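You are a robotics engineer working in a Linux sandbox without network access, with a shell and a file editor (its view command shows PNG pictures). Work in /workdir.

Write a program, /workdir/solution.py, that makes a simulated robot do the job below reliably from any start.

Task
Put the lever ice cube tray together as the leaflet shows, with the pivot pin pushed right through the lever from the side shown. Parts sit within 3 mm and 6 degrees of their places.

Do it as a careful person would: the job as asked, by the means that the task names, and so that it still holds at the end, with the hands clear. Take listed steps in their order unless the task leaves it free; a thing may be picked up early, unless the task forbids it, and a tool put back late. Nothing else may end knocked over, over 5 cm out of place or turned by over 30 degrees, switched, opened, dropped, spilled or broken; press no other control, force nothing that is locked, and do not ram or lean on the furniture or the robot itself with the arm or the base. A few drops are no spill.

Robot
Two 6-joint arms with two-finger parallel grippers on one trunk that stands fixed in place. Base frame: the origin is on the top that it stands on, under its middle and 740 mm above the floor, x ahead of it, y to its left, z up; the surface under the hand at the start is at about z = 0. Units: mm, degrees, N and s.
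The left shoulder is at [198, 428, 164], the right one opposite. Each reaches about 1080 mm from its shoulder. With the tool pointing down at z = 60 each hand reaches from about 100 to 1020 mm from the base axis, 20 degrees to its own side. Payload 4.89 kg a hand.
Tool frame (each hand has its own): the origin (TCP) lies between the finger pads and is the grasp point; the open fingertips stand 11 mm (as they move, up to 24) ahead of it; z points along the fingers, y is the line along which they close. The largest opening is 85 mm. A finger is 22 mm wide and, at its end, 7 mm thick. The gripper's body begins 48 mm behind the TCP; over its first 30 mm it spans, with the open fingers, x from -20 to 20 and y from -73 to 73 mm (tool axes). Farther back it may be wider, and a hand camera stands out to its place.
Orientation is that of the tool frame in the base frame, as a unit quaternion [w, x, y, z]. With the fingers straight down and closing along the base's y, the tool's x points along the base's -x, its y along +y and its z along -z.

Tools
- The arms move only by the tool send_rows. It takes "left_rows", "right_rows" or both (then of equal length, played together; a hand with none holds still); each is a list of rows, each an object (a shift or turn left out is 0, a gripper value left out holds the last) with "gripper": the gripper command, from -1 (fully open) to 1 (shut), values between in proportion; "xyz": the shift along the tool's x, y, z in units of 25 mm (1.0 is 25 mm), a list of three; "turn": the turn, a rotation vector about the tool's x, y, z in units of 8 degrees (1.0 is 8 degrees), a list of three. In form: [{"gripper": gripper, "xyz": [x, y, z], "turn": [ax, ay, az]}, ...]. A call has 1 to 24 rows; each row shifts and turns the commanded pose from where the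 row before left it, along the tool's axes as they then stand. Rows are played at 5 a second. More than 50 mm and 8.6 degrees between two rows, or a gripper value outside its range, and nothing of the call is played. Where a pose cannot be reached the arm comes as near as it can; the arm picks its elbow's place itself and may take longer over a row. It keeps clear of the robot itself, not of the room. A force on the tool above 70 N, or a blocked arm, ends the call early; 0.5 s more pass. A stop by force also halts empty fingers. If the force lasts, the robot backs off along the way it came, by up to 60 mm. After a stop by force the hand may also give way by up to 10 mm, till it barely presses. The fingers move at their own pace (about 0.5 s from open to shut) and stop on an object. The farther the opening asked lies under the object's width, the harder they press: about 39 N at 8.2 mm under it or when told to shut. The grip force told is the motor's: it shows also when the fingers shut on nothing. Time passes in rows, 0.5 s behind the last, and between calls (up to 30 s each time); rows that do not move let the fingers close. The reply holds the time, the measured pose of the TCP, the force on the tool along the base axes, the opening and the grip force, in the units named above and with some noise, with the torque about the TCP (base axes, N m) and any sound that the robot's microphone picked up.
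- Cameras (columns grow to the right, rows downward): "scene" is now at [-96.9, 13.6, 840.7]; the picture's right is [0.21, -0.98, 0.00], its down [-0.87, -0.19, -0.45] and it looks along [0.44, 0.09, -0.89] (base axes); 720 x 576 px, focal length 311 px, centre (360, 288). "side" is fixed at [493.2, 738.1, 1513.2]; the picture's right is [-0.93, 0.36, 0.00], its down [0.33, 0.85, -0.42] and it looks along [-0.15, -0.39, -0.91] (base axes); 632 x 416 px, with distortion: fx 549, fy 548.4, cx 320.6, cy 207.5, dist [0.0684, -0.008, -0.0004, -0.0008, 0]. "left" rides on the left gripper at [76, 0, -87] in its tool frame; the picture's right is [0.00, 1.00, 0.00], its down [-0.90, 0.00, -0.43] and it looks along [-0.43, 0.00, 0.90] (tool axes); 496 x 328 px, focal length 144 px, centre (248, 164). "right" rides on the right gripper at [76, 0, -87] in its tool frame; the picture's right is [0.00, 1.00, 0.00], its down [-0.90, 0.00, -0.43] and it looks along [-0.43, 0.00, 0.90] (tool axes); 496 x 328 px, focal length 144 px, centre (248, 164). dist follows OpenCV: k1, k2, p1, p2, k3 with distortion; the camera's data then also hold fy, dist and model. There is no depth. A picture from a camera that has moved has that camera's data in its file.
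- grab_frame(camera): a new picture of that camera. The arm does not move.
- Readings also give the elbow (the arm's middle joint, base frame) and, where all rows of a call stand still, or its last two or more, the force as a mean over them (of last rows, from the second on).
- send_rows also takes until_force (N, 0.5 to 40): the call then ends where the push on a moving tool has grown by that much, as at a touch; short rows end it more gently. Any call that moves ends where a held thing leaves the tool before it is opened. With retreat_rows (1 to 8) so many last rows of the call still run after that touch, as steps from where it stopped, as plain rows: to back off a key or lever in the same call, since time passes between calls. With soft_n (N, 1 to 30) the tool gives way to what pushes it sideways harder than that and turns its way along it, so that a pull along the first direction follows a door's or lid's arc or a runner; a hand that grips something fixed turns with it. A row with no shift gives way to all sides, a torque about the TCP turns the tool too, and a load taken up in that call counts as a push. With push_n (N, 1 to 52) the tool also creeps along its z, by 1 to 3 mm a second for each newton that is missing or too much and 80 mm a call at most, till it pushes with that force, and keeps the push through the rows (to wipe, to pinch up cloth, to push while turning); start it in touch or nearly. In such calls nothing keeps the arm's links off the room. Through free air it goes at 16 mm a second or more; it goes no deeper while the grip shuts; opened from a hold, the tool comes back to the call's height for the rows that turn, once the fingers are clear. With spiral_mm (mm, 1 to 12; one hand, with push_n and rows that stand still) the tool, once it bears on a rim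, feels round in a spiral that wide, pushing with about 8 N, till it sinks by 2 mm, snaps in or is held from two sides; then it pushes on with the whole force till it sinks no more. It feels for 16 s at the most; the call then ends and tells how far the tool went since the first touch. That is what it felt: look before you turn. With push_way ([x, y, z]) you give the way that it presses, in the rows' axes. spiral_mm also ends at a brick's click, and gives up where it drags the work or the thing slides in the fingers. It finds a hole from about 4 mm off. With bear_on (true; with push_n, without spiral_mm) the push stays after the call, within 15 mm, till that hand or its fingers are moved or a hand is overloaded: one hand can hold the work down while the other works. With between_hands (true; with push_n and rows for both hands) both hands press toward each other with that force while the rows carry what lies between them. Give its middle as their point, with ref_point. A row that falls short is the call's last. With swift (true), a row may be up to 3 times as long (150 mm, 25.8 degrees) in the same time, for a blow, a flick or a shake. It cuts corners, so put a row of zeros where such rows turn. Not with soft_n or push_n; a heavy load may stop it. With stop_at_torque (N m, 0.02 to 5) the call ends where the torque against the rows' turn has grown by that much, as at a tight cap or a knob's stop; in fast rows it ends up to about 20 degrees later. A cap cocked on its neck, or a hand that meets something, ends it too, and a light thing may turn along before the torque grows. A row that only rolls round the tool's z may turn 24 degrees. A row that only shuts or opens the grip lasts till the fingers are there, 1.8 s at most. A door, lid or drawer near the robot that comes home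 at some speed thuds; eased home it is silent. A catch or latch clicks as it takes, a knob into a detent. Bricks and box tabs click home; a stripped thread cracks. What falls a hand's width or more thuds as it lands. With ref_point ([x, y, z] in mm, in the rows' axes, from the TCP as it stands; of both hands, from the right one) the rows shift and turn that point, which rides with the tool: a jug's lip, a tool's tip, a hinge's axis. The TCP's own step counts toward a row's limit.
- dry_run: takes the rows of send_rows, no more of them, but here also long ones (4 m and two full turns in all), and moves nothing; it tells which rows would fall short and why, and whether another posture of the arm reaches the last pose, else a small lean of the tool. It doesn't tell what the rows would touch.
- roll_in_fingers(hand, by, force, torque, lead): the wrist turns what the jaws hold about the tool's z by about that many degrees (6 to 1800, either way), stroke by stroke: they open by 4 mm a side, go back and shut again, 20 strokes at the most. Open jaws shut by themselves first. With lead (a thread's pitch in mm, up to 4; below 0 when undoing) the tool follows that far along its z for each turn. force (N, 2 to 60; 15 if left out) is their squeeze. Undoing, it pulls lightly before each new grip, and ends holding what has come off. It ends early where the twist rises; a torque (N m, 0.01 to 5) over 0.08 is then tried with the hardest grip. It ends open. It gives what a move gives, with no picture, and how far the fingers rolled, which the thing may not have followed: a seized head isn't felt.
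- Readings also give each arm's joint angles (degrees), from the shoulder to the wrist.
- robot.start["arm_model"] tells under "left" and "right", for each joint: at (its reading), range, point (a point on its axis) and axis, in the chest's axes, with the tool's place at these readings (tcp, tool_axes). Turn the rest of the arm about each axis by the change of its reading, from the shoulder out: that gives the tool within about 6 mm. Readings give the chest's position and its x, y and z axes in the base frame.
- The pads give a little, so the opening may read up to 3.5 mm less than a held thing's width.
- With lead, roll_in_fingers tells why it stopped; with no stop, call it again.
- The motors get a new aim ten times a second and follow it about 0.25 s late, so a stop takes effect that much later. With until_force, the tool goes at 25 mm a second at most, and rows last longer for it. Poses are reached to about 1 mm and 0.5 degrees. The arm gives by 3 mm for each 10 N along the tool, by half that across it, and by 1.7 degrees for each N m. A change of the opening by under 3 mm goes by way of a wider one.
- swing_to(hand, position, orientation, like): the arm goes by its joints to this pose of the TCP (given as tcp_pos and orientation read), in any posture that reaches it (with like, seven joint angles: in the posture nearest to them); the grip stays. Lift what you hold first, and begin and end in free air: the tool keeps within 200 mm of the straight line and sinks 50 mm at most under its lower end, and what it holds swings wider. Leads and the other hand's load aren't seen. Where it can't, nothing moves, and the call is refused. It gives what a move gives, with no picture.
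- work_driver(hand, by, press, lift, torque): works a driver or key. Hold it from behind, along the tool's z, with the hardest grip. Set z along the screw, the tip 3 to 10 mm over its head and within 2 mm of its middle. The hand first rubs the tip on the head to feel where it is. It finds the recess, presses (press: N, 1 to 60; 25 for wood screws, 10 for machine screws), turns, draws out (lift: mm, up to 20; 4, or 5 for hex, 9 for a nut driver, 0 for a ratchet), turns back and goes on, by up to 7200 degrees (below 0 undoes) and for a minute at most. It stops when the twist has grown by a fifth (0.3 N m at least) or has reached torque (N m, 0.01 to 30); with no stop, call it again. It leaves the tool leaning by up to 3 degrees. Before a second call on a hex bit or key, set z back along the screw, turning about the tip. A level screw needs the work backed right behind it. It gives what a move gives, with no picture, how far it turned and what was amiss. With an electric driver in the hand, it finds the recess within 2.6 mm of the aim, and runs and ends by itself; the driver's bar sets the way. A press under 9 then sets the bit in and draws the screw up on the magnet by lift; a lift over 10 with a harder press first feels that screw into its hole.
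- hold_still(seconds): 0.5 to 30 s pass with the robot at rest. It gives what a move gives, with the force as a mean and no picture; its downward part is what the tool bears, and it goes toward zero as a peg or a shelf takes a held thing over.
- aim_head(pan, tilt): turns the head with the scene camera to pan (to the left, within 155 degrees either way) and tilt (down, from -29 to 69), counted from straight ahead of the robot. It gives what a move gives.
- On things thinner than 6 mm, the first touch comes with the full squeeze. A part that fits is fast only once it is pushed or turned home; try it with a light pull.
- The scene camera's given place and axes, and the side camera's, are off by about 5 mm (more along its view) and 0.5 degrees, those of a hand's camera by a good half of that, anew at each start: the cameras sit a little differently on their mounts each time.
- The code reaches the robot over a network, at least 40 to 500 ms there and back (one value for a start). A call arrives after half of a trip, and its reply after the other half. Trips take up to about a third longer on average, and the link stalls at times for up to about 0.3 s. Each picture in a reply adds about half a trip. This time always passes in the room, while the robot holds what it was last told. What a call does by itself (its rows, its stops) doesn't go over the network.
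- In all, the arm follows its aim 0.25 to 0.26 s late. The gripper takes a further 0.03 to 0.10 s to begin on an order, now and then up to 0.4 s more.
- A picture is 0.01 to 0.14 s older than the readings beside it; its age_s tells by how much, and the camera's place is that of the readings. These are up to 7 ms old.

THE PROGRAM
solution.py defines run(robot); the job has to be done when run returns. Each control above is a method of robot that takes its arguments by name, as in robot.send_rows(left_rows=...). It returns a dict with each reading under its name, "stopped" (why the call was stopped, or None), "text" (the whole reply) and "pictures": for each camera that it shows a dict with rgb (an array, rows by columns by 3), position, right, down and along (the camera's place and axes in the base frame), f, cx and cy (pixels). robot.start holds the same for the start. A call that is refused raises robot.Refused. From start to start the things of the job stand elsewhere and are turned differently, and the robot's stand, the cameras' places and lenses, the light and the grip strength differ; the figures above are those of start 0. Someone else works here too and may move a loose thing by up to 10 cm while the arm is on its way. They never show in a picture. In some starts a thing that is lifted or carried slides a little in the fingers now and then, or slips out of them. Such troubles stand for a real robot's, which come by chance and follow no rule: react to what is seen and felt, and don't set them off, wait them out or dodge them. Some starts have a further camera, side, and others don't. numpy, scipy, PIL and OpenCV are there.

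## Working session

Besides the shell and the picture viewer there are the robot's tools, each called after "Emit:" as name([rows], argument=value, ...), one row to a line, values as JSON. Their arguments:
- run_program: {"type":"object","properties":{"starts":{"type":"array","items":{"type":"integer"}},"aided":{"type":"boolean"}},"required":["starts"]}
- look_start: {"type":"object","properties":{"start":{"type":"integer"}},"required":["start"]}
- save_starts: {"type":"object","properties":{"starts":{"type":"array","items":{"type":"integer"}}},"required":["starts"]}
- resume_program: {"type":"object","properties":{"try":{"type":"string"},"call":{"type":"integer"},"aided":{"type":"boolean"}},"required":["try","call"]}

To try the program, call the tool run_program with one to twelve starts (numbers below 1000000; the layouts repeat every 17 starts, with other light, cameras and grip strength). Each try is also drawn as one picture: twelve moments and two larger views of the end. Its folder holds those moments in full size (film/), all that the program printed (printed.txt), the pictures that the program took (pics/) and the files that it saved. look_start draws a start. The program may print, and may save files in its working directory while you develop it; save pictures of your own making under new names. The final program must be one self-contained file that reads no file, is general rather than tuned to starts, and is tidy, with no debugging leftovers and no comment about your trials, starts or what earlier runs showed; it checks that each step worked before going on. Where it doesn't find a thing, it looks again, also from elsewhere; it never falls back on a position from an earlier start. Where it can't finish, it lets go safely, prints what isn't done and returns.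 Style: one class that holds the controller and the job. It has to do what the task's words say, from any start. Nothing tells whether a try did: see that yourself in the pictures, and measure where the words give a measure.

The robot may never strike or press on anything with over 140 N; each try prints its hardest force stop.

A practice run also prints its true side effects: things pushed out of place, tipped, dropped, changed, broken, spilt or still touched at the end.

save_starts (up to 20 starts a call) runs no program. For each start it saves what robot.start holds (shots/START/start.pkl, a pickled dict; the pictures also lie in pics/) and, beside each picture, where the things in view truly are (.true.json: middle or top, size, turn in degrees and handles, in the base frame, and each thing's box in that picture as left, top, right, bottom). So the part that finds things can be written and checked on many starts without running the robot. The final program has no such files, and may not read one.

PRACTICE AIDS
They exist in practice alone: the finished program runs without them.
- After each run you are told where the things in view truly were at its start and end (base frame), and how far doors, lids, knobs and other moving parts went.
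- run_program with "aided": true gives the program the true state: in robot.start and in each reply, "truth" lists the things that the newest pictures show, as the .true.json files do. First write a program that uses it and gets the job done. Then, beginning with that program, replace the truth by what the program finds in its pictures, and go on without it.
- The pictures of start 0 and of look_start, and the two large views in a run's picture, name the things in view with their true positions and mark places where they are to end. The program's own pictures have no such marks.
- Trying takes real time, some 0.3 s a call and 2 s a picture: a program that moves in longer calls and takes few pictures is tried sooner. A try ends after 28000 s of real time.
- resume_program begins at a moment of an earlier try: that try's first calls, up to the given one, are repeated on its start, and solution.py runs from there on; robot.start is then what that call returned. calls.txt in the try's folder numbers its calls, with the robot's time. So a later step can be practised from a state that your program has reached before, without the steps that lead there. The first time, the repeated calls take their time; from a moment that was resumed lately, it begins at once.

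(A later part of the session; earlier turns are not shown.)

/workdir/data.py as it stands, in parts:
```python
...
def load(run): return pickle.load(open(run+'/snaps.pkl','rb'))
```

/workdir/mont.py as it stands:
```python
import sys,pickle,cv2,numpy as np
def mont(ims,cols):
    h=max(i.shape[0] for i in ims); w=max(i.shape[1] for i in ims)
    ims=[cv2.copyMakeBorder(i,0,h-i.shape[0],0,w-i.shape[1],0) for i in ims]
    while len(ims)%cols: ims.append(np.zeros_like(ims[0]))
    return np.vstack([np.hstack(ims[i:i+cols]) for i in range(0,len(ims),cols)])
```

```bash
cd /workdir && head -120 runs/014_start0/log.txt
```

```text
  35   search leaflet 0.64 
  35   search pan 0.82 err [ 4.2 -1.   0. ] 0.5 tilt 0
  35   search spine stand 0.70 err [-1.7  1.6  0. ] 0.8 tilt 0
  35   search divider stand 0.65 
  35   search rail 0.45 err [0.9 4.8 0. ] -0.9 tilt 0
  35   search lever 0.57 err [-15.3  -5.1   0. ] -0.4 tilt 0
  35   search pin 0.71 err [2.3 2.9 0. ] 1.0 tilt 90
  35  seek ['leaflet', 'pan', 'spine stand', 'divider stand', 'rail', 'lever', 'pin']
  41     align pan 0.50 err [ 4.  -1.7  0. ] 0.2 tilt 0 #4
  61    fit cal 0.91 5 err [-1.   0.5  0. ] 0.3 tilt 0
  70    align spine 0.90 err [ 0.5 -0.5  0.3] 0.1 tilt 0 #10
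  84   pick right spine True grip [ 7.2  0.  28.5] x [-1.  0. -0.] w 2.5
  87     align pan 0.93 err [-0.7  0.4  0. ] 0.2 tilt 0 #11
 100  lower_in spine True off [ 0.6 -0.1  0. ] F [-0.6 -0.6 -0.2] w 2.5
 108   feel -0.0
 115   feel -0.1
 115  seated spine True
 130     align pan 0.93 err [-2.1 -1.   0. ] 0.1 tilt 0 #12
 150    fit cal 0.90 5 err [-0.4 -0.2  0. ] 0.0 tilt 0
 153    align divider 0.96 err [0.3 0.1 0.3] -0.1 tilt 0 #18
 164   pick left divider True grip [-0.4  0.  50.9] x [ 1. -0. -0.] w 2.3
 168     align pan 0.95 err [-0.4 -0.2  0. ] 0.1 tilt 0 #19
 179  lower_in divider True off [-0.9 -0.5 -5.1] F [-0.2 -1.  -1.7] w 2.3
 186   feel -0.3
 186  seated divider True
 189    align divider 0.94 err [0.  0.1 0.3] -0.1 tilt 0 #20
 196   pick left divider True grip [ 0.4 -0.  51.2] x [ 1. -0. -0.] w 2.6
 200     align pan 0.93 err [-0.7  0.6  0. ] -0.1 tilt 0 #21
 208  lower_in divider True off [-0.3  0.7 -4.9] F [-0.4 -0.2 -0.3] w 2.6
 215   feel -0.0
 215  seated divider True
 218    align divider 0.95 err [0.2 0.  0.3] -0.3 tilt 0 #22
 230   pick left divider True grip [-0.7  0.  51.8] x [ 1. -0. -0.] w 2.2
 234     align pan 0.94 err [-0.5 -0.1  0. ] 0.0 tilt 0 #23
 245  lower_in divider True off [-0.9 -0.2 -4.2] F [-0.1  0.  -1.6] w 2.2
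 252   feel -5.6
 252  seated divider False
 256    align divider 0.59 err [ -3.3 -41.5   0.3] 0.2 tilt 0 #24
 256   locate divider False
 256   missing divider
 258    align divider 0.96 err [-0.1  0.4  0.3] -0.2 tilt 0 #25
 269   pick left divider True grip [ 0.3 -0.  52. ] x [ 1. -0. -0.] w 2.3
 273     align pan 0.95 err [-0.9  0.1  0. ] -0.0 tilt 0 #26
 286     align pan 0.93 err [-0.5  0.3  0. ] -0.1 tilt 0 #27
 288   approach True [-1.5  0. ]
 300     align pan 0.94 err [-0.7  0.8  0. ] -0.0 tilt 0 #28
 302   approach True [1.5 0. ]
 313     align pan 0.95 err [-0.2 -0.3  0. ] -0.0 tilt 0 #29
 315   approach True [0. 1.]
 325     align pan 0.94 err [-0.7  0.9  0. ] -0.0 tilt 0 #30
 327   approach True [ 0. -1.]
 336     align pan 0.95 err [-0.6  0.7  0. ] 0.0 tilt 0 #31
 338   approach True [-3.5  0. ]
 347     align pan 0.94 err [-0.7  0.8  0. ] -0.0 tilt 0 #32
 349   approach True [3.5 0. ]
 355     align pan 0.92 err [-0.6  0.9  0. ] -0.1 tilt 0 #33
 357   approach True [-6.  0.]
 365     align pan 0.93 err [-0.5  1.   0. ] -0.0 tilt 0 #34
 367   approach True [6. 0.]
 371  lower_in divider False off [  6.4   0.  -81.8] F [ 0.4 -0.4 -0.4] w 2.3
 383  put_back divider None
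 384    align divider 0.95 err [-0.4  0.4  0.3] -0.2 tilt 0 #35
 395   pick left divider True grip [-0.6  0.  51.8] x [ 1. -0. -0.] w 2.4
 400     align pan 0.92 err [-0.6  1.   0. ] -0.1 tilt 0 #36
 411     align pan 0.94 err [-0.8  0.7  0. ] 0.0 tilt 0 #37
 413   approach True [-1.5  0. ]
 423     align pan 0.95 err [-0.5  0.5  0. ] -0.0 tilt 0 #38
 425   approach True [1.5 0. ]
 435     align pan 0.94 err [-0.6  1.   0. ] -0.0 tilt 0 #39
 437   approach True [0. 1.]
 447     align pan 0.94 err [-0.7  0.8  0. ] -0.1 tilt 0 #40
 448   approach True [ 0. -1.]
 458     align pan 0.94 err [-0.6  0.7  0. ] -0.0 tilt 0 #41
 460   approach True [-3.5  0. ]
 470     align pan 0.95 err [-0.8  0.9  0. ] -0.0 tilt 0 #42
 472   approach True [3.5 0. ]
 480     align pan 0.94 err [-0.6  0.7  0. ] -0.0 tilt 0 #43
 482   approach True [-6.  0.]
 490     align pan 0.93 err [-0.7  0.7  0. ] -0.1 tilt 0 #44
 492   approach True [6. 0.]
 501  lower_in divider False off [  5.9   0.1 -81.2] F [ 0.1 -0.1 -0.1] w 2.4
 516  put_back divider None
 518    align divider 0.97 err [-0.1  0.3  0.3] -0.5 tilt 0 #45
 529   pick left divider True grip [-0.4  0.  51.1] x [ 1. -0. -0.] w 2.5
 533     align pan 0.93 err [-0.8  0.7  0. ] -0.0 tilt 0 #46
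 545     align pan 0.92 err [-0.7  0.7  0. ] -0.0 tilt 0 #47
 547   approach True [-1.5  0. ]
 554     align pan 0.95 err [-0.7  0.7  0. ] -0.0 tilt 0 #48
 556   approach True [1.5 0. ]
 563     align pan 0.92 err [-0.8  0.6  0. ] 0.0 tilt 0 #49
 565   approach True [0. 1.]
 576     align pan 0.94 err [-0.7  1.   0. ] 0.0 tilt 0 #50
 578   approach True [ 0. -1.]
 588     align pan 0.95 err [-0.6  0.6  0. ] -0.0 tilt 0 #51
 590   approach True [-3.5  0. ]
 600     align pan 0.92 err [-0.4  0.9  0. ] -0.0 tilt 0 #52
 602   approach True [3.5 0. ]
 611     align pan 0.94 err [-0.6  0.6  0. ] -0.0 tilt 0 #53
 613   approach True [-6.  0.]
 619     align pan 0.93 err [-0.4  0.9  0. ] 0.0 tilt 0 #54
 622   approach True [6. 0.]
 630  lower_in divider False off [  6.2   0.5 -82.1] F [0.3 0.4 0.4] w 2.5
 644  put_back divider None
 645    align divider 0.93 err [ 0.4 -0.1  0.3] -0.3 tilt 0 #55
 656   pick left divider True grip [ 0.1 -0.  50.8] x [ 1. -0. -0.] w 2.4
 661     align pan 0.93 err [-0.6  0.8  0. ] -0.1 tilt 0 #56
 668     align pan 0.93 err [-0.7  0.9  0. ] -0.0 tilt 0 #57
 670   approach True [-1.5  0. ]
 680     align pan 0.94 err [-0.7  0.8  0. ] -0.0 tilt 0 #58
 682   approach True [1.5 0. ]
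 691     align pan 0.95 err [-0.7  0.7  0. ] -0.0 tilt 0 #59
 693   approach True [0. 1.]
 703     align pan 0.92 err [-0.6  0.7  0. ] -0.0 tilt 0 #60
 705   approach True [ 0. -1.]
 715     align pan 0.95 err [-0.4  0.8  0. ] 0.0 tilt 0 #61
 717   approach True [-3.5  0. ]
 726     align pan 0.95 err [-0.7  0.7  0. ] -0.0 tilt 0 #62
 728   approach True [3.5 0. ]
 734     align pan 0.95 err [-0.6  0.7  0. ] -0.0 tilt 0 #63
 736   approach True [-6.  0.]
```

```bash
cd /workdir && for s in 1 3 5; do echo == $s; cat runs/014_start$s/log.txt | cut -c1-170; done
```

```text
== 1
  35   search leaflet 0.53 err [  0.8 -12.1   1.8] 0.9 tilt 0
  35   search pan 0.86 err [-2.3  4.   0. ] 0.2 tilt 0
  35   search spine stand 0.83 err [0.6 2.8 0. ] 0.1 tilt 0
  35   search divider stand 0.61 
  35   search rail 0.48 err [0.5 7.2 0. ] -1.0 tilt 0
  35   search lever 0.48 err [-20.1  -4.9   0. ] -2.4 tilt 0
  35   search pin 0.74 err [4.  4.5 0. ] 7.6 tilt 90
  35  seek ['leaflet', 'pan', 'spine stand', 'divider stand', 'rail', 'lever', 'pin']
  41     align pan 0.58 err [0.8 1.8 0. ] 0.3 tilt 0 #4
  63    fit cal 0.90 5 err [-0.2 -0.7  0. ] 0.4 tilt 0
  67    align spine 0.92 err [0.4 0.5 0.3] -0.4 tilt 0 #10
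  80   pick right spine True grip [ 6.6  0.  29.4] x [ 1. -0. -0.] w 2.3
  85     align pan 0.92 err [-0.1 -0.5  0. ] 0.4 tilt 0 #11
  97  lower_in spine True off [ 0.1 -0.7 -0.2] F [ 0.5 -0.6  0.7] w 2.3
 105   feel 0.1
 112   feel -0.1
 112  seated spine True
 131     align pan 0.47 err [-0.8 -0.6  0. ] 0.2 tilt 0 #12
 131    locate pan False
 140     search pan 0.91 err [-3.6  6.6  0. ] 0.2 tilt 0
 140    seek ['pan']
 148     align pan 0.47 err [ 5.6 -0.5  0. ] 0.2 tilt 0 #15
 148    locate pan False
 156     search pan 0.90 err [-3.6  6.6  0. ] 1.1 tilt 0
 156    seek ['pan']
 164     align pan 0.47 err [-0.3 -0.5  0. ] 0.2 tilt 0 #18
 164    locate pan False
 172     search pan 0.89 err [-3.1  6.9  0. ] 1.1 tilt 0
 172    seek ['pan']
Not done: dividers, link rail, lever, pivot pin (the pan can't be measured).
 181  cpu 12.589212138
== 3
  29   search leaflet 0.42 err [ -65.4  124.1 -140.3] -60.4 tilt 0
  29   search pan 0.43 err [-232.7  252.1    0. ] -19.5 tilt 0
  29   search spine stand 0.77 
  29   search divider stand 0.44 
  29   search rail 0.57 err [-3.6  0.6  0. ] 0.5 tilt 0
  29   search lever 0.64 err [-3.6  0.3  0. ] -179.6 tilt 0
  29   search pin 0.60 err [2.3 2.1 0. ] 5.3 tilt 90
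  74   search leaflet 0.38 err [-25.8   8.  -55.3] -12.5 tilt 0
  74   search pan 0.38 err [-0.9 -0.8  0. ] 0.2 tilt 0
  74   search spine stand 0.70 
  74   search divider stand 0.38 err [0.7 0.3 0. ] 0.6 tilt 0
  74   search rail 0.53 err [-3.6  0.6  0. ] 0.5 tilt 0
  74   search lever 0.64 err [-3.6  0.3  0. ] -179.6 tilt 0
  74   search pin 0.61 err [1.7 1.7 0. ] 4.4 tilt 90
  85   go FAIL left [400. 480. 330.] -150
  98   go FAIL right [ 400. -480.  330.] 150
 105   search leaflet 0.37 
 105   search pan 0.37 err [-1.1 -0.8  0. ] 0.2 tilt 0
 105   search spine stand 0.68 
 105   search divider stand 0.40 err [0.8 0.3 0. ] 0.7 tilt 0
 105   search rail 0.51 err [-3.1  0.9  0. ] 0.5 tilt 0
 105   search lever 0.63 err [-3.6  0.3  0. ] -179.6 tilt 0
 105   search pin 0.60 err [2.2 1.4 0. ] 3.5 tilt 90
 105  seek ['leaflet', 'pan', 'spine stand', 'divider stand', 'rail', 'lever', 'pin']
 105      go FAIL right [361.   60.9 157.7] 101
 105      go FAIL right [401.8  -8.9 157.7] 11
 105      go FAIL right [350.1 -19.2 157.7] -169
 105      go FAIL right [390.8 -89.  157.7] -79
 105      go FAIL right [361.   60.9 207.7] 101
 105      go FAIL right [401.8  -8.9 207.7] 11
 105      go FAIL right [350.1 -19.2 207.7] -169
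 105      go FAIL right [390.8 -89.  207.7] -79
 105      go FAIL right [397.9 108.2 207.7] 101
 105      go FAIL right [438.7  38.4 207.7] 11
 105      go FAIL right [386.9  28.1 207.7] -169
 105      go FAIL right [427.7 -41.6 207.7] -79
 111     align pan 0.86 err [-2.4 -1.1  0. ] 0.2 tilt 0 #10
 111    go FAIL right [351.2 -18.5 157.7] -169
 111    go FAIL right [351.2 -18.5 207.7] -169
 111    go FAIL right [392.  -88.4 157.7] -79
 111    go FAIL right [392.  -88.4 207.7] -79
 111    go FAIL right [403.   -8.3 157.7] 11
 111    go FAIL right [403.   -8.3 207.7] 11
 111    go FAIL right [362.3  61.5 227.7] 101
 113    fit cal 0.90 2 err [-2.6 -1.3  0. ] 0.2 tilt 0
 118    align spine 0.91 err [-1.4  1.7  0.3] -0.6 tilt 0 #13
 124      go FAIL left [362.5  61.7 157.7] 101
 124      go FAIL left [403.2  -8.1 157.7] 11
 124      go FAIL left [351.4 -18.3 157.7] -169
 124      go FAIL left [392.1 -88.2 157.7] -79
 124      go FAIL left [362.5  61.7 207.7] 101
 124      go FAIL left [403.2  -8.1 207.7] 11
 124      go FAIL left [351.4 -18.3 207.7] -169
 124      go FAIL left [392.1 -88.2 207.7] -79
 124      go FAIL left [397.9  13.3 207.7] 101
 124      go FAIL left [438.6 -56.5 207.7] 11
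 124      go FAIL left [386.8 -66.7 207.7] -169
 124      go FAIL left [ 427.5 -136.6  207.7] -79
 130     search pan 0.34 err [-49.3  99.4   0. ] 0.2 tilt 0
 130     align pan 0.42 err [ 0.1 -5.2  0. ] -0.1 tilt 0 #14
 130    locate pan False
 140     search pan 0.40 err [-211.8  259.8    0. ] 61.2 tilt 0
 160     search pan 0.32 err [ 465.6 -602.4    0. ] -32.5 tilt 0
 160     go FAIL left [400. 480. 330.] -150
 162     search pan 0.32 err [ 423.1 -575.     0. ] -31.6 tilt 0
Not done: spine, dividers, link rail, lever, pivot pin (the pan is nowhere to be seen).
 169  cpu 16.037662875
== 5
  32   search leaflet 0.62 err [0.6 3.8 1.3] 0.1 tilt 0
  32   search pan 0.76 err [-1.8  4.1  0. ] -0.9 tilt 0
  32   search spine stand 0.75 
  32   search divider stand 0.58 
  32   search rail 0.51 err [-1.1  2.   0. ] -0.8 tilt 0
  32   search lever 0.55 err [ 7.  -2.5  0. ] 1.1 tilt 0
  32   search pin 0.70 err [-0.4  1.2  0. ] 7.5 tilt 90
  32  seek ['leaflet', 'pan', 'spine stand', 'divider stand', 'rail', 'lever', 'pin']
  37     align pan 0.47 err [3.7 0.1 0. ] -0.6 tilt 0 #4
  37    locate pan False
  44     search pan 0.75 err [-1.7  4.3  0. ] -0.9 tilt 0
  44    seek ['pan']
  46     align pan 0.44 err [-1.3  0.2  0. ] -0.6 tilt 0 #7
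  46    locate pan False
  53     search pan 0.79 err [-1.7  4.3  0. ] -0.9 tilt 0
  53    seek ['pan']
  56     align pan 0.44 err [-1.3  0.2  0. ] -0.6 tilt 0 #10
  56    locate pan False
  62     search pan 0.76 err [-1.4  4.3  0. ] 0.0 tilt 0
  62    seek ['pan']
Not done: spine, dividers, link rail, lever, pivot pin (the pan can't be measured).
  70  cpu 5.48352473
```

```bash
cd /workdir && head -60 runs/014_start6/log.txt | cut -c1-170; echo; head -60 runs/014_start2/log.txt | cut -c1-170; cat show.py
```

```text
  32   search leaflet 0.61 err [1.1 2.6 2.5] -0.6 tilt 0
  32   search pan 0.77 err [ 1.1 -0.   0. ] 0.2 tilt 0
  32   search spine stand 0.77 err [0.3 1.6 0. ] 0.4 tilt 0
  32   search divider stand 0.59 
  32   search rail 0.53 err [-1.9  2.3  0. ] -0.5 tilt 0
  32   search lever 0.60 err [-4.3 -1.7  0. ] 179.1 tilt 0
  32   search pin 0.58 err [2.5 1.3 0. ] -0.4 tilt 90
  32  seek ['leaflet', 'pan', 'spine stand', 'divider stand', 'rail', 'lever', 'pin']
  37     align pan 0.72 err [ 0.8 -2.2  0. ] -0.1 tilt 0 #4
  57    fit cal 0.91 5 err [ 0.5 -0.   0. ] -0.2 tilt 0
  60    align spine 0.92 err [-0.2  0.4  0.3] 0.1 tilt 0 #10
  73   pick right spine True grip [ 6.9  0.  28. ] x [ 1. -0. -0.] w 2.5
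  78     align pan 0.90 err [0.4 0.1 0. ] -0.3 tilt 0 #11
  88  lower_in spine True off [ 1.1  0.9 -0.5] F [-0.3 -1.2 -0.2] w 2.5
  96   feel -5.4
 103   feel -0.2
 103  seated spine False
 107    align spine 0.18 err [ 120.9 -353.2    1.3] 102.3 tilt 0 #12
 107   locate spine False
 137     search spine stand 0.90 err [0.1 0.7 0. ] 0.4 tilt 0
 137    seek ['spine stand']
 137   missing spine
 140    align spine 0.18 err [ 121.8 -355.     1.3] 102.1 tilt 0 #17
 140   locate spine False
 170     search spine stand 0.89 err [0.1 0.7 0. ] 0.4 tilt 0
 170    seek ['spine stand']
 170   missing spine
 174    align spine 0.16 err [ 121.6 -356.     1.3] 102.3 tilt 0 #22
 174   locate spine False
 203     search spine stand 0.89 err [-0.8  0.1  0. ] -0.5 tilt 0
 203    seek ['spine stand']
 203   missing spine
 207    align spine 0.17 err [ 121.4 -355.4    1.3] 102.2 tilt 0 #27
 207   locate spine False
 228      go FAIL left [260. 790. 320.] 60
 236     search spine stand 0.89 err [0.2 0.7 0. ] 0.4 tilt 0
 236    seek ['spine stand']
 236   missing spine
 240    align spine 0.14 err [ 120.8 -351.5    1.3] -77.7 tilt 0 #32
 240   locate spine False
 269     search spine stand 0.89 err [0.1 0.7 0. ] 0.4 tilt 0
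 269    seek ['spine stand']
 269   missing spine
 273    align spine 0.16 err [ 122.5 -359.7    1.3] 102.3 tilt 0 #37
 273   locate spine False
 303     search spine stand 0.89 err [0.1 0.7 0. ] 0.4 tilt 0
 303    seek ['spine stand']
 303   missing spine
 306    align spine 0.17 err [ 122.  -355.9    1.3] 102.2 tilt 0 #42
 306   locate spine False
 336     search spine stand 0.89 err [0.1 0.7 0. ] 0.4 tilt 0
 336    seek ['spine stand']
 336   missing spine
 340    align spine 0.17 err [ 120.6 -352.1    1.3] 102.3 tilt 0 #47
 340   locate spine False
 369     search spine stand 0.89 err [-0.7  0.8  0. ] 0.4 tilt 0
 369    seek ['spine stand']
 369   missing spine
 373    align spine 0.16 err [ 121.3 -353.9    1.3] 102.4 tilt 0 #52
 373   locate spine False

  31   search leaflet 0.54 err [ 3.1 -5.3  6.7] -1.0 tilt 0
  31   search pan 0.85 err [-2.7 -3.8  0. ] 0.5 tilt 0
  31   search spine stand 0.75 err [2.  0.2 0. ] 1.0 tilt 0
  31   search divider stand 0.53 
  31   search rail 0.58 err [1. 2. 0.] 0.2 tilt 0
  31   search lever 0.56 err [2.7 6.5 0. ] -179.4 tilt 0
  31   search pin 0.61 err [-1.2 -4.7  0. ] -24.5 tilt 90
  31  seek ['leaflet', 'pan', 'spine stand', 'divider stand', 'rail', 'lever', 'pin']
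  36     align pan 0.65 err [-0.9 -0.1  0. ] 0.6 tilt 0 #4
  56    fit cal 0.92 5 err [-0.4 -0.5  0. ] 0.0 tilt 0
  59    align spine 0.87 err [ 0.  -0.1  0.3] 0.4 tilt 0 #10
  72   pick right spine True grip [ 7.2 -0.  27.3] x [ 1. -0. -0.] w 2.6
  76     align pan 0.91 err [-0.4 -0.5  0. ] 0.1 tilt 0 #11
  87  lower_in spine True off [-0.8 -0.2 -0.1] F [ 0.1  0.  -0.7] w 2.6
  94   feel -0.3
 101   feel -0.0
 101  seated spine True
 118     align pan 0.56 err [-0.4  5.3  0. ] 0.3 tilt 0 #12
 137    fit cal 0.92 5 err [-0.7 -0.1  0. ] 0.0 tilt 0
 141    align divider 0.95 err [ 0.1 -0.3  0.3] -0.4 tilt 0 #18
 149   pick left divider True grip [-1.9  0.  51.4] x [ 1. -0. -0.] w 2.5
 152     align pan 0.92 err [-0.7 -0.4  0. ] -0.0 tilt 0 #19
 164  lower_in divider True off [-0.5  0.4 -4.7] F [-0.6  0.2 -0.8] w 2.5
 171   feel -0.2
 171  seated divider True
 175    align divider 0.94 err [-0.1 -0.4  0.3] -0.5 tilt 0 #20
 186   pick left divider True grip [-0.4  0.  51.9] x [ 1. -0. -0.] w 2.7
 190     align pan 0.94 err [-0.9 -0.3  0. ] 0.0 tilt 0 #21
 200  lower_in divider True off [-0.3  0.8 -4.1] F [ 0.6  0.2 -2.1] w 2.7
 208   feel 0.1
 208  seated divider True
 211    align divider 0.95 err [-0.2 -0.3  0.3] -0.4 tilt 0 #22
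 222   pick left divider True grip [-0.7  0.  51.4] x [ 1. -0. -0.] w 2.4
 227     align pan 0.92 err [-0.7 -0.3  0. ] 0.1 tilt 0 #23
 237  lower_in divider True off [ 0.2 -0.3 -4.5] F [-0.6  0.1 -2. ] w 2.4
 245   feel -5.3
 245  seated divider False
 248    align divider 0.59 err [ -6.4 -42.4   0.3] -0.2 tilt 0 #24
 248   locate divider False
 248   missing divider
 250    align divider 0.93 err [0.6 0.1 0.3] -0.3 tilt 0 #25
 261   pick left divider True grip [ 0.6 -0.  50.3] x [ 1. -0. -0.] w 2.3
 266     align pan 0.93 err [-0.4  0.3  0. ] -0.1 tilt 0 #26
 278     align pan 0.92 err [-0.5  0.3  0. ] 0.0 tilt 0 #27
 280   approach True [-1.5  0. ]
 288     align pan 0.92 err [-0.6  0.1  0. ] 0.1 tilt 0 #28
 290   approach True [1.5 0. ]
 298     align pan 0.93 err [-0.3  0.3  0. ] 0.0 tilt 0 #29
 300   approach True [0. 1.]
 311     align pan 0.94 err [-0.3  0.5  0. ] 0.1 tilt 0 #30
 313   approach True [ 0. -1.]
 323     align pan 0.92 err [0.1 0.1 0. ] 0.0 tilt 0 #31
 325   approach True [-3.5  0. ]
 334     align pan 0.92 err [-0.2  0.3  0. ] 0.1 tilt 0 #32
 336   approach True [3.5 0. ]
 348     align pan 0.92 err [-0.   0.4  0. ] 0.0 tilt 0 #33
 349   approach True [-6.  0.]
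 360      INHAND divider [ 0.9 -0.2  1.8] tilt 1
 360     align pan 0.93 err [-0.2 -0.1  0. ] -0.0 tilt 0 #34
 362   approach True [6. 0.]
import sys,pickle,cv2,numpy as np
from mont import mont
S=pickle.load(open(sys.argv[1]+'/snaps.pkl','rb'))
idx=[int(a) for a in sys.argv[3:]] or range(len(S))
ims=[]
for i in idx:
    s=S[i]; im=s['pic']['rgb'][...,::-1].copy()
    cv2.putText(im,f"{i} {s['hand'][0]} {s['tag']}",(4,14),0,.5,(0,255,255)); ims.append(im)
cv2.imwrite('v/a.png',mont(ims,int(sys.argv[2])))
print(len(S))
```

```bash
cd /workdir && cat > calls.py <<'E'
import pickle,sys,numpy as np
np.set_printoptions(precision=1,suppress=True,linewidth=200)
L=pickle.load(open(f'runs/{sys.argv[1]}/log.pkl','rb'))
t0,t1=float(sys.argv[2]),float(sys.argv[3])
for i,c in enumerate(L):
    r=c['reply']
    if t0<=r['t']<=t1:
        a=c['args']; h='left' if 'left_rows' in a or a.get('camera')=='left' or a.get('hand')=='left' else 'right'
        n=len(a.get(h+'_rows',[]))
        print(i,f"{r['t']:.1f}",c['tag'].split('/')[-2:],c['control'][:4],h[0],n,np.array(r[h+'_tcp_pos']),'F',np.array(r[h+'_ft_force']),'w',r[h+'_width'],(r['stopped'] or '')[:70])
E
python calls.py 014_start0 205 253
```

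```text
Traceback (most recent call last):
  File "/workdir/calls.py", line 7, in <module>
    if t0<=r['t']<=t1:
           ~^^^^^
KeyError: 't'
```

```bash
cd /workdir && sed -i "s/    if t0<=r\['t'\]<=t1:/    if 't' in r and t0<=r['t']<=t1:/" calls.py && python calls.py 014_start0 205 253; python calls.py 014_start6 88 104;  python - <<'E'
import pickle
L=pickle.load(open('/workdir/runs/014_start0/log.pkl','rb'))
for c in L:
    r=c['reply']
    if 't' in r and 245<r['t']<253 and 'feel' in c['tag']: print(r['text'][:600]); print()
E
```

```text
103 207.8 ['lower_in'] send l 14 [300.1 155.8  60.1] F [ 0.3 -0.3  0.3] w 2.6 stopped in row 14 (left hand): the force on the tool changed by as muc
104 209.0 ['release'] send l 1 [299.6 155.7  60.3] F [0.3 0.2 0.7] w 11.0 
105 210.6 ['release'] send l 5 [299.  155.8 105.3] F [-0.5 -0.9 -0.3] w 11.0 
106 211.7 ['feel', 'go'] send l 2 [299.3 151.9 102.1] F [-0.1  0.7 -0.3] w 0.1 
107 214.1 ['seated', 'feel'] send l 9 [298.8 152.2  75.8] F [ 1.  -0.4 -0.2] w 0.1 stopped in row 9 (left hand): the force on the tool changed by as much
108 215.3 ['seated', 'feel'] send l 3 [298.6 151.9 101.9] F [ 0.2 -0.3  0.1] w 0.1 
109 218.4 ['inspect', 'go'] send l 10 [424.6 451.6 117.2] F [ 0.   0.  -0.1] w 85.1 
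111 220.2 ['take', 'go'] send l 3 [374.5 421.8  92.9] F [-0.1 -0.6 -0.2] w 27.0 
112 221.2 ['pick', 'settle'] send l 2 [375.5 422.   93.8] F [ 0.5 -0.7  0.3] w 27.0 
113 222.2 ['pick', 'settle'] send l 2 [375.6 422.   93.8] F [-0.1  0.2  0. ] w 27.0 
114 223.2 ['pick', 'settle'] send l 2 [374.7 422.7  92.7] F [ 0.1 -0.1 -0.3] w 27.0 
115 224.2 ['pick', 'settle'] send l 2 [375.6 421.6  93.3] F [-0.4  0.   0.6] w 27.0 
116 226.4 ['take', 'pick'] send l 8 [375.5 422.9  57. ] F [-0.3  0.5  0.7] w 27.0 
117 227.6 ['take', 'pick'] send l 1 [375.5 422.9  57.1] F [-0.3 -1.2  0.1] w 2.2 
118 229.8 ['take', 'pick'] send l 8 [374.8 422.7 122.2] F [0.4 0.1 0.2] w 2.2 
119 233.7 ['inspect', 'go'] send l 16 [348.5  78.2 157.5] F [ 0.6 -0.3 -0.8] w 2.2 
121 235.6 ['approach', 'go'] send l 4 [287.7 123.7 138.9] F [ 0.1 -0.3 -0.4] w 2.2 
122 237.3 ['lower_in'] send l 5 [286.8 123.4 106.9] F [ 0.2  0.1 -0.5] w 2.2 
123 238.3 ['lower_in', 'settle'] send l 2 [285.4 123.  108.4] F [ 0.5 -0.8 -0.7] w 2.2 
124 239.3 ['lower_in', 'settle'] send l 2 [287.4 124.4 107.5] F [ 0.3 -0.1  0. ] w 2.2 
125 240.3 ['lower_in', 'settle'] send l 2 [286.  124.1 108.4] F [ 0.3 -0.3 -0.2] w 2.2 
126 241.3 ['lower_in', 'settle'] send l 2 [285.9 124.2 107.4] F [ 0.1 -0.4 -0.4] w 2.2 
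127 244.7 ['lower_in'] send l 14 [287.2 123.3  60. ] F [0.1 0.  1.6] w 2.2 stopped in row 14 (left hand): the force on the tool changed by as muc
128 245.7 ['release'] send l 1 [287.1 123.3  60.2] F [-0.7 -0.4  2.1] w 10.8 
129 247.3 ['release'] send l 5 [286.7 123.5 105.5] F [-0.1  0.1  0. ] w 10.8 
130 248.4 ['feel', 'go'] send l 2 [285.  120.6 101.8] F [-0.6 -0.2  0.1] w 0.0 
131 251.1 ['seated', 'feel'] send l 9 [284.4 120.3  70.2] F [0.4 0.  2. ] w 0.0 stopped in row 9 (left hand): the force on the tool changed by as much
132 252.4 ['seated', 'feel'] send l 4 [284.5 120.9 102.1] F [ 0.3 -0.5 -0.4] w 0.0 
44 88.3 ['lower_in'] send r 15 [282.5  26.6  32.5] F [-0.2  1.2  0.2] w 2.5 stopped in row 15 (right hand): the force on the tool changed by as mu
45 89.7 ['release'] send r 1 [282.4  26.1  32.5] F [ 0.  -0.6 -0.6] w 10.7 
46 91.5 ['release'] send r 6 [282.5  26.2 103.9] F [ 0.2 -0.4 -0.3] w 10.7 
47 93.6 ['feel', 'go'] send r 6 [383.1  23.2 101.7] F [ 0.1 -0.3  0.5] w 0.3 
48 95.2 ['seated', 'feel'] send r 5 [382.6  27.5  84.4] F [ 0.2 -0.4  0.6] w 0.3 
49 96.4 ['seated', 'feel'] send r 3 [380.6  27.1 103.4] F [ 0.6  0.7 -0.4] w 0.3 
50 98.9 ['feel', 'go'] send r 8 [179.   37.9  99.7] F [ 0.2 -0.3 -0.3] w 0.3 
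51 101.9 ['seated', 'feel'] send r 12 [173.7  37.4  59.6] F [0.4 0.4 0.6] w 0.3 stopped in row 12 (right hand): the force on the tool changed by as mu
52 103.3 ['seated', 'feel'] send r 4 [174.9  36.7 102.9] F [ 0.5 -0.2  0.2] w 0.3 
t: 248.4
left_tcp_pos: [285.0, 120.6, 101.8]
left_orientation: [-0.003, 0.21, 0.978, -0.001]
left_ft_force: [-0.6, -0.2, 0.1]
left_torque: [-0.03, 0.02, -0.01]
left_width: 0.0
left_grasp_force: 31.1
left_joint angles: [32.0, -8.0, 0.0, 135.8, 127.6, 89.8, 7.8]
left_elbow: [4.9, 445.3, 584.1]
right_tcp_pos: [261.7, -789.0, 322.9]
right_orientation: [0.0, 0.498, 0.867, 0.0]
right_ft_force: [0.3, -0.1, 0.4]
right_torque: [-0.02, 0.03, 0.01]
right_width: 0.0
right_grasp_force: 31.2
right_joint angles: [-79.9, -12.7, 0.0, 104.7, 92.0, 90.0, -20.2]
right_elbow: [47.8, -330.1, 581.2]
left joints allo

t: 251.1
left_tcp_pos: [284.4, 120.3, 70.2]
left_orientation: [0.0, 0.21, 0.978, 0.001]
left_ft_force: [0.4, 0.0, 2.0]
left_torque: [-0.01, 0.01, -0.01]
left_width: 0.0
left_grasp_force: 31.6
left_joint angles: [32.3, -3.9, 0.0, 138.6, 134.7, 90.1, 8.1]
left_elbow: [33.2, 429.3, 587.8]
right_tcp_pos: [261.7, -789.0, 322.9]
right_orientation: [0.0, 0.498, 0.867, 0.0]
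right_ft_force: [0.2, 0.5, 0.2]
right_torque: [-0.02, 0.02, -0.01]
right_width: 0.0
right_grasp_force: 31.8
right_joint angles: [-79.9, -12.7, 0.0, 104.7, 92.0, 90.0, -20.2]
right_elbow: [47.8, -330.1, 581.2]
left joints allow a tu

t: 252.4
left_tcp_pos: [284.5, 120.9, 102.1]
left_orientation: [0.0, 0.21, 0.978, 0.001]
left_ft_force: [0.3, -0.5, -0.4]
left_torque: [0.0, 0.01, 0.01]
left_width: 0.0
left_grasp_force: 31.7
left_joint angles: [32.2, -8.1, 0.0, 136.0, 127.9, 90.1, 8.0]
left_elbow: [5.6, 446.8, 584.3]
right_tcp_pos: [261.8, -789.0, 322.9]
right_orientation: [0.0, 0.498, 0.867, 0.0]
right_ft_force: [0.7, -0.4, -0.1]
right_torque: [0.0, 0.02, 0.04]
right_width: 0.0
right_grasp_force: 30.8
right_joint angles: [-79.9, -12.7, 0.0, 104.7, 92.0, 90.0, -20.2]
right_elbow: [47.8, -330.1, 581.2]
left joints allow a turn
```

```bash
cd /workdir && python show.py runs/014_start3 3 0 1 2 3 10 14
```

```text
20
```

View /workdir/v/a.png

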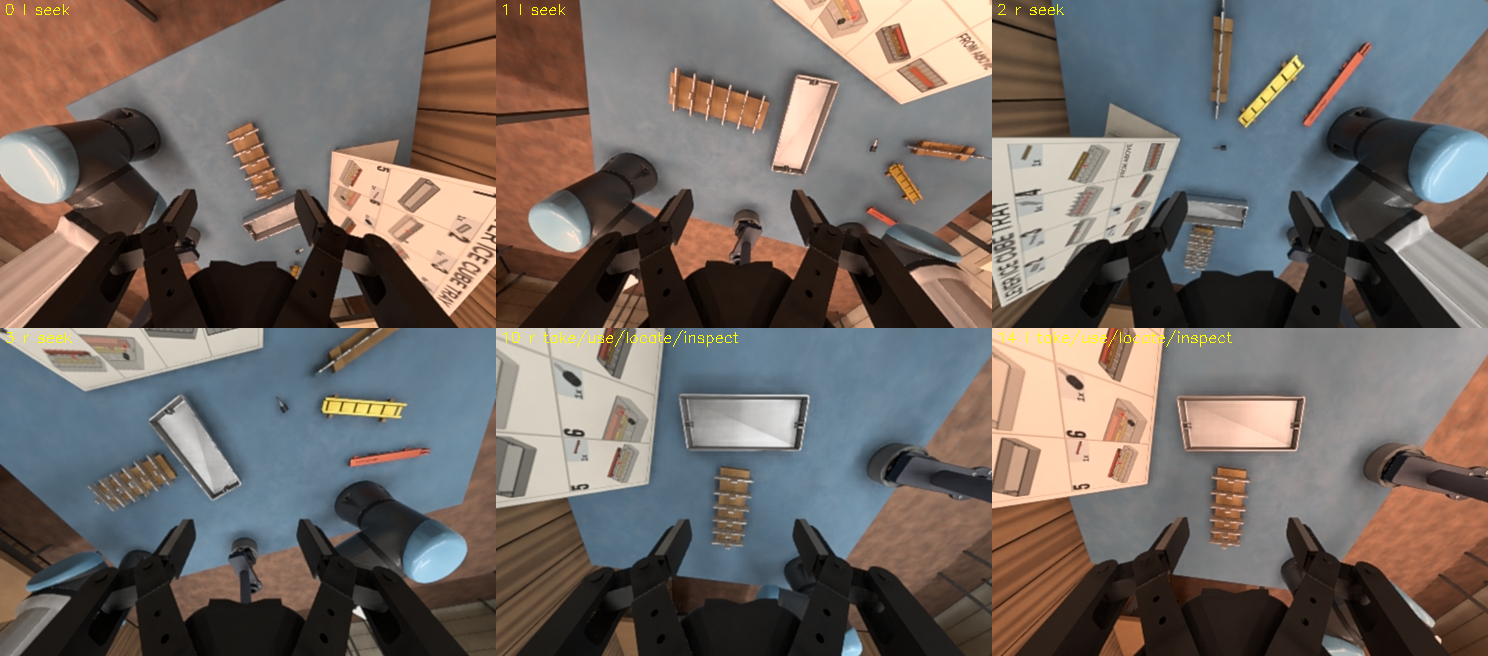

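```bash
cd /workdir && cat > t_cmd.py <<'E'
import pickle,sys,numpy as np
from scipy.spatial.transform import Rotation as R
np.set_printoptions(precision=1,suppress=True,linewidth=200)
def T(r,h):
    w,x,y,z=r[h+'_orientation'];P=np.eye(4);P[:3,:3]=R.from_quat([x,y,z,w]).as_matrix();P[:3,3]=r[h+'_tcp_pos'];return P
L=pickle.load(open(f'runs/{sys.argv[1]}/log.pkl','rb'))
cmd={}
for i,c in enumerate(L[:int(sys.argv[3])]):
    r=c['reply']
    if 't' not in r: continue
    a=c['args']
    for h in ('left','right'):
        if h+'_rows' in a and h in cmd:
            for row in a[h+'_rows']:
                S=np.eye(4);S[:3,3]=np.array(row.get('xyz',[0,0,0]))*25;S[:3,:3]=R.from_rotvec(np.array(row.get('turn',[0,0,0]))*8.,degrees=True).as_matrix();cmd[h]=cmd[h]@S
        if h not in cmd: cmd[h]=T(r,h)
        if (h+'_rows' in a or a.get('camera')==h):
            M=T(r,h)
            if i>=int(sys.argv[2]): print(i,c['tag'].split('/')[-1],c['control'][:4],h[0],len(a.get(h+'_rows',[])),M[:3,3],'e',M[:3,3]-cmd[h][:3,3],R.from_matrix(M[:3,:3]@cmd[h][:3,:3].T).as_rotvec(degrees=True),'STOP' if r['stopped'] else '')
            if r['stopped']: cmd[h]=M
E
python t_cmd.py 014_start0 0 135
```

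```text
0  send l 8 [171.9 811.8 340.4] e [0. 0. 0.] [0. 0. 0.] 
1  send r 7 [465.5  92.8 339.8] e [ 0.5 -0.8 -0.2] [0. 0. 0.] 
2 go send r 24 [ 474.8 -666.5  325.9] e [-1.   0.   0.3] [ 0.3  0.  -0.2] 
3 go send r 10 [ 259.2 -788.1  319.2] e [-0.3  1.1 -1. ] [ 0.1  0.1 -0.2] 
4 go send l 18 [379.6 329.4 328.6] e [-0.5 -0.5 -1.5] [ 0. -0.  0.] 
6 go send l 8 [329.5 129.5 330.9] e [-0.8 -1.  -0.6] [ 0.1  0.2 -0. ] 
8 go send l 24 [377.9 687.8 322.3] e [-1.8  0.3  0. ] [-0.2 -0.3  0.2] 
9 go send l 7 [259.3 790.2 319.7] e [-1.3 -0.8  0.2] [0.3 0.1 0.4] 
10 go send r 24 [ 378.4 -331.3  331.5] e [-0.8 -0.3  0.8] [-0.2 -0.   0.3] 
12 go send r 8 [ 330.1 -128.8  331.1] e [-1.6  0.7  1.3] [-0.   0.2  0.2] 
14 go send r 11 [214.3 142.9 156.3] e [-1.5  0.2  0.3] [-0.1  0.2  0.3] 
17 go send r 24 [253.1 107.9 156.6] e [-1.5  0.4 -0.3] [-0.1 -0.2 -0. ] 
18 go send r 14 [272.1  87.5 156.2] e [-1.5  0.2 -1.2] [-0.   0.3 -0.1] 
20 go send r 14 [353.6  81.2 157.7] e [-0.9  0.1 -1.6] [0.1 0.1 0.1] 
22 go send r 13 [294.  136.3 157.8] e [-0.8  0.3 -1.2] [ 0.2  0.2 -0.1] 
24 go send r 14 [213.1 143.1 227.9] e [-0.7  0.5 -0.7] [ 0.   0.1 -0.1] 
26 go send r 24 [443.6 -80.4 196.8] e [-0.9  0.2 -1.4] [0.1 0.4 0. ] 
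27 go send r 14 [ 493.9 -230.8  179.2] e [-1.5  0.4 -2.5] [ 0.2  0.3 -0.1] 
29 go send r 3 [ 499.7 -213.6  108. ] e [-2.4  0.4 -1.8] [0.2 0.1 0. ] 
30 settle send r 2 [ 501.1 -213.2  106.9] e [-1.5  0.6 -2.2] [0.2 0.3 0.1] 
31 settle send r 2 [ 499.4 -213.4  107.3] e [-2.3  0.6 -2.2] [ 0.2  0.1 -0.2] 
32 settle send r 2 [ 500.6 -213.2  107.7] e [-1.8  0.8 -1.8] [ 0.2  0.3 -0.1] 
33 settle send r 2 [ 500.2 -213.7  107.3] e [-1.8  0.6 -1.8] [0.1 0.6 0. ] 
34 pick send r 15 [ 500.7 -213.9   33.7] e [-2.1  0.2 -1.3] [0.2 0.3 0.2] 
35 pick send r 1 [ 500.7 -213.9   33.8] e [-2.1  0.2 -1.2] [ 0.2  0.3 -0.3] 
36 pick send r 6 [ 500.3 -214.1   73.3] e [-2.2 -0.1 -1.7] [ 0.2  0.3 -0.3] 
37 go send r 16 [267.1  83.3 156.7] e [-1.3  0.3 -0.5] [ 0.2  0.3 -0.2] 
39 go send r 4 [276.4 101.1  87.1] e [-1.7 -0.3  0.1] [ 0.2  0.3 -0. ] 
40 lower_in send r 2 [276.3 102.1  87. ] e [-1.8 -0.1  0.6] [0.2 0.3 0.2] 
41 settle send r 2 [276.2 102.3  85.5] e [-2.   0.3 -0.4] [ 0.2  0.3 -0.2] 
42 settle send r 2 [276.7 101.2  86.6] e [-1.7 -0.5 -0.3] [ 0.2  0.3 -0.1] 
43 settle send r 2 [276.3 102.2  87.4] e [-1.8 -0.2  0.6] [0.2 0.3 0. ] 
44 settle send r 2 [276.3 102.4  86. ] e [-1.9  0.3  0.1] [0.2 0.3 0.1] 
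45 lower_in send r 15 [276.6 102.5  32.5] e [-2.1  1.1  3.1] [ 0.2  0.2 -0.2] STOP
46 release send r 1 [276.5 102.5  32.5] e [-0.1  0.   0. ] [0. 0. 0.] 
47 release send r 6 [276.4 101.7 106.9] e [-0.2 -0.8  0.9] [ 0.  0. -0.] 
48 go send r 4 [239.8   8.8 100.9] e [ 0.6 -0.2 -0. ] [ 0.  -0.3  0.2] 
49 feel send r 5 [239.1   9.   89.8] e [0.8 0.5 7. ] [-0.2  0.   0.4] STOP
50 feel send r 2 [238.6   8.5 102. ] e [-0.5 -0.5  0.2] [-0.  0.  0.] 
51 go send r 7 [324.2 198.7 101.6] e [ 0.9 -0.4 -0. ] [ 0.  -0.  -0.3] 
52 feel send r 13 [322.  198.   59.7] e [ 0.1 -1.   6.9] [ 0.2 -0.  -0.2] STOP
53 feel send r 4 [322.2 197.2 101.6] e [ 0.2 -0.8 -0.2] [-0.  0.  0.] 
54 go send r 24 [ 573.1 -510.9  305.5] e [0.9 0.2 2.1] [-0.2 -0.3 -0. ] 
55 go send r 14 [ 261.4 -789.   323. ] e [1.6 0.2 2.8] [ 0.1 -0.1  0.3] 
56 go send l 23 [289.5 133.4 154.8] e [ 0.3  0.5 -4.7] [ 0.5  0.4 -0.1] 
59 go send l 24 [235.7 133.9 158.7] e [ 1.   0.4 -2.4] [0.4 0.1 0. ] 
60 go send l 13 [209.9 136.8 159.5] e [ 1.  -0.3 -2.3] [0.1 0.  0.2] 
62 go send l 13 [267.7  83.3 157.2] e [ 0.6  0.7 -2.9] [0.4 0.2 0.6] 
64 go send l 13 [349.   75.4 156.8] e [ 0.7  1.1 -4. ] [0.4 0.2 0.5] 
66 go send l 14 [290.5 131.5 227.3] e [ 1.2  0.7 -3.8] [ 0.2 -0.1  0.3] 
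68 go send l 10 [467.8 379.3 115.5] e [-0.   1.9 -4.1] [0.1 0.3 0.2] 
70 go send l 3 [417.3 349.4  93.5] e [-0.9  1.  -3.7] [0.2 0.1 0. ] 
71 settle send l 2 [418.4 350.7  93.5] e [-0.7  1.4 -3.5] [0.2 0.2 0.2] 
72 settle send l 2 [418.5 349.7  93.6] e [-0.4  0.8 -3.2] [0.2 0.3 0.4] 
73 settle send l 2 [418.3 350.7  93.5] e [-0.4  1.3 -3. ] [0.3 0.4 0.1] 
74 settle send l 2 [417.6 349.9  93.1] e [-1.   0.9 -3.2] [0.3 0.1 0.3] 
75 pick send l 8 [418.8 350.1  56.1] e [-0.4  1.  -3.4] [0.3 0.1 0.2] 
76 pick send l 1 [418.8 350.1  56.2] e [-0.4  1.  -3.3] [0.3 0.1 0.2] 
77 pick send l 8 [418.4 349.7 122.2] e [-0.7  0.2 -3.3] [0.3 0.1 0.2] 
78 go send l 13 [349.1  78.2 159. ] e [ 0.5  0.4 -3.4] [0.  0.3 0.4] 
80 go send l 6 [313.5 186.6 137.5] e [-0.7  0.7 -2.6] [ 0.3 -0.   0.2] 
81 lower_in send l 5 [314.4 186.  106.5] e [-0.2  0.8 -3. ] [ 0.3 -0.   0.2] 
82 settle send l 2 [314.6 186.1 106.6] e [ 0.4  0.8 -3.3] [ 0.3 -0.   0.3] 
83 settle send l 2 [313.5 185.9 107.6] e [-0.   0.6 -2.6] [ 0.3 -0.   0.3] 
84 settle send l 2 [313.7 186.7 106.5] e [-0.3  1.2 -3. ] [ 0.3 -0.   0.4] 
85 settle send l 2 [313.7 185.8 106.3] e [-0.5  0.9 -3.6] [ 0.3 -0.   0.4] 
86 lower_in send l 14 [314.6 185.3  60. ] e [0.2 0.5 4.5] [ 0.3 -0.   0.4] STOP
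87 release send l 1 [314.6 185.3  60.3] e [0.  0.  0.3] [0. 0. 0.] 
88 release send l 5 [313.2 185.5 105.5] e [-1.4  0.2 -0.2] [0. 0. 0.] 
89 go send l 2 [312.8 182.7 101.3] e [-0.7 -0.2 -0.7] [0. 0. 0.] 
90 feel send l 9 [312.8 183.5  75.5] e [-0.1  0.3  6. ] [0.  0.  0.1] STOP
91 feel send l 3 [312.1 184.5 101.6] e [-0.7  1.  -0.2] [0. 0. 0.] 
92 go send l 9 [446.9 414.  116.5] e [ 0.3 -0.8 -0.4] [-0.1  0.3 -0.3] 
94 go send l 3 [397.3 386.3  93.4] e [ 0.4 -0.4  0. ] [-0.1  0.2 -0.3] 
95 pick send l 8 [396.4 386.2  56.5] e [-0.3 -0.3  0.3] [-0.   0.1 -0.5] 
96 pick send l 1 [396.4 386.2  56.5] e [-0.3 -0.3  0.3] [-0.   0.1 -0.4] 
97 pick send l 8 [396.  386.  122.3] e [-0.6 -0.5  0.1] [-0.   0.1 -0.4] 
98 go send l 14 [350.7  76.8 157.2] e [-0.8 -0.9 -0.1] [ 0.1  0.1 -0.3] 
100 go send l 5 [299.3 155.3 135.9] e [-0.6 -0.6 -1.2] [ 0.2  0.1 -0. ] 
101 lower_in send l 4 [298.7 155.3 108.1] e [-1.4 -0.5 -0.3] [-0.2  0.  -0.2] 
102 settle send l 2 [299.7 155.4 106.9] e [-1.2 -0.5 -0.6] [-0.   0.1 -0.4] 
103 lower_in send l 14 [300.1 155.8  60.1] e [-0.8 -0.   7.3] [ 0.1  0.2 -0.3] STOP
104 release send l 1 [299.6 155.7  60.3] e [-0.5 -0.1  0.2] [0. 0. 0.] 
105 release send l 5 [299.  155.8 105.3] e [-1.1 -0.  -0.5] [-0.  -0.   0.1] 
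106 go send l 2 [299.3 151.9 102.1] e [-0.3 -0.  -0.2] [-0.2  0.  -0.2] 
107 feel send l 9 [298.8 152.2  75.8] e [0.  0.1 6.8] [-0.4  0.1 -0. ] STOP
108 feel send l 3 [298.6 151.9 101.9] e [-0.2 -0.3  0.1] [ 0.  0. -0.] 
109 go send l 10 [424.6 451.6 117.2] e [-0.2 -0.3  0.6] [ 0.  -0.1  0.2] 
111 go send l 3 [374.5 421.8  92.9] e [-0.7 -0.8  0.1] [ 0.2 -0.2  0.1] 
112 settle send l 2 [375.5 422.   93.8] e [-0.4 -0.9  0.6] [ 0.3 -0.3 -0.1] 
113 settle send l 2 [375.6 422.   93.8] e [ 0.  -1.1  1.1] [ 0.5 -0.4 -0.4] 
114 settle send l 2 [374.7 422.7  92.7] e [-0.4 -0.5  0.5] [-0.   0.1  0. ] 
115 settle send l 2 [375.6 421.6  93.3] e [ 0.  -1.   0.5] [ 0.1  0.  -0.1] 
116 pick send l 8 [375.5 422.9  57. ] e [ 0.4 -0.1  1.2] [ 0.2  0.1 -0.2] 
117 pick send l 1 [375.5 422.9  57.1] e [ 0.4 -0.1  1.3] [ 0.2 -0.1  0. ] 
118 pick send l 8 [374.8 422.7 122.2] e [-0.4 -0.6  0.4] [0.2 0.1 0. ] 
119 go send l 16 [348.5  78.2 157.5] e [-0.7 -0.  -1. ] [ 0.4 -0.1  0.3] 
121 go send l 4 [287.7 123.7 138.9] e [ 0.3 -0.2  0.3] [0.2 0.1 0. ] 
122 lower_in send l 5 [286.8 123.4 106.9] e [ 0.6 -0.5 -0.6] [ 0.2 -0.2  0.3] 
123 settle send l 2 [285.4 123.  108.4] e [-0.5 -1.3  0. ] [0.1 0.1 0.1] 
124 settle send l 2 [287.4 124.4 107.5] e [ 0.5 -0.7 -0.3] [ 0.1 -0.1 -0.2] 
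125 settle send l 2 [286.  124.1 108.4] e [-0.  -0.4  0.3] [ 0.  -0.4  0.2] 
126 settle send l 2 [285.9 124.2 107.4] e [-0.6  0.1 -0.1] [-0.1 -0.1 -0.1] 
127 lower_in send l 14 [287.2 123.3  60. ] e [ 0.2 -0.5  7.1] [ 0.  -0.3  0.2] STOP
128 release send l 1 [287.1 123.3  60.2] e [-0.1  0.   0.2] [0. 0. 0.] 
129 release send l 5 [286.7 123.5 105.5] e [-0.5  0.2 -0.3] [ 0. -0. -0.] 
130 go send l 2 [285.  120.6 101.8] e [ 0.1 -0.1 -0.3] [-0.   0.4 -0.3] 
131 feel send l 9 [284.4 120.3  70.2] e [-0.2 -0.7  1.1] [ 0.1  0.3 -0.5] STOP
132 feel send l 4 [284.5 120.9 102.1] e [0.1 0.6 0.3] [-0.  0.  0.] 
133 go send l 11 [422.  451.7 117.4] e [-2.4  0.9  1. ] [0.1 0.  0.5] 
```

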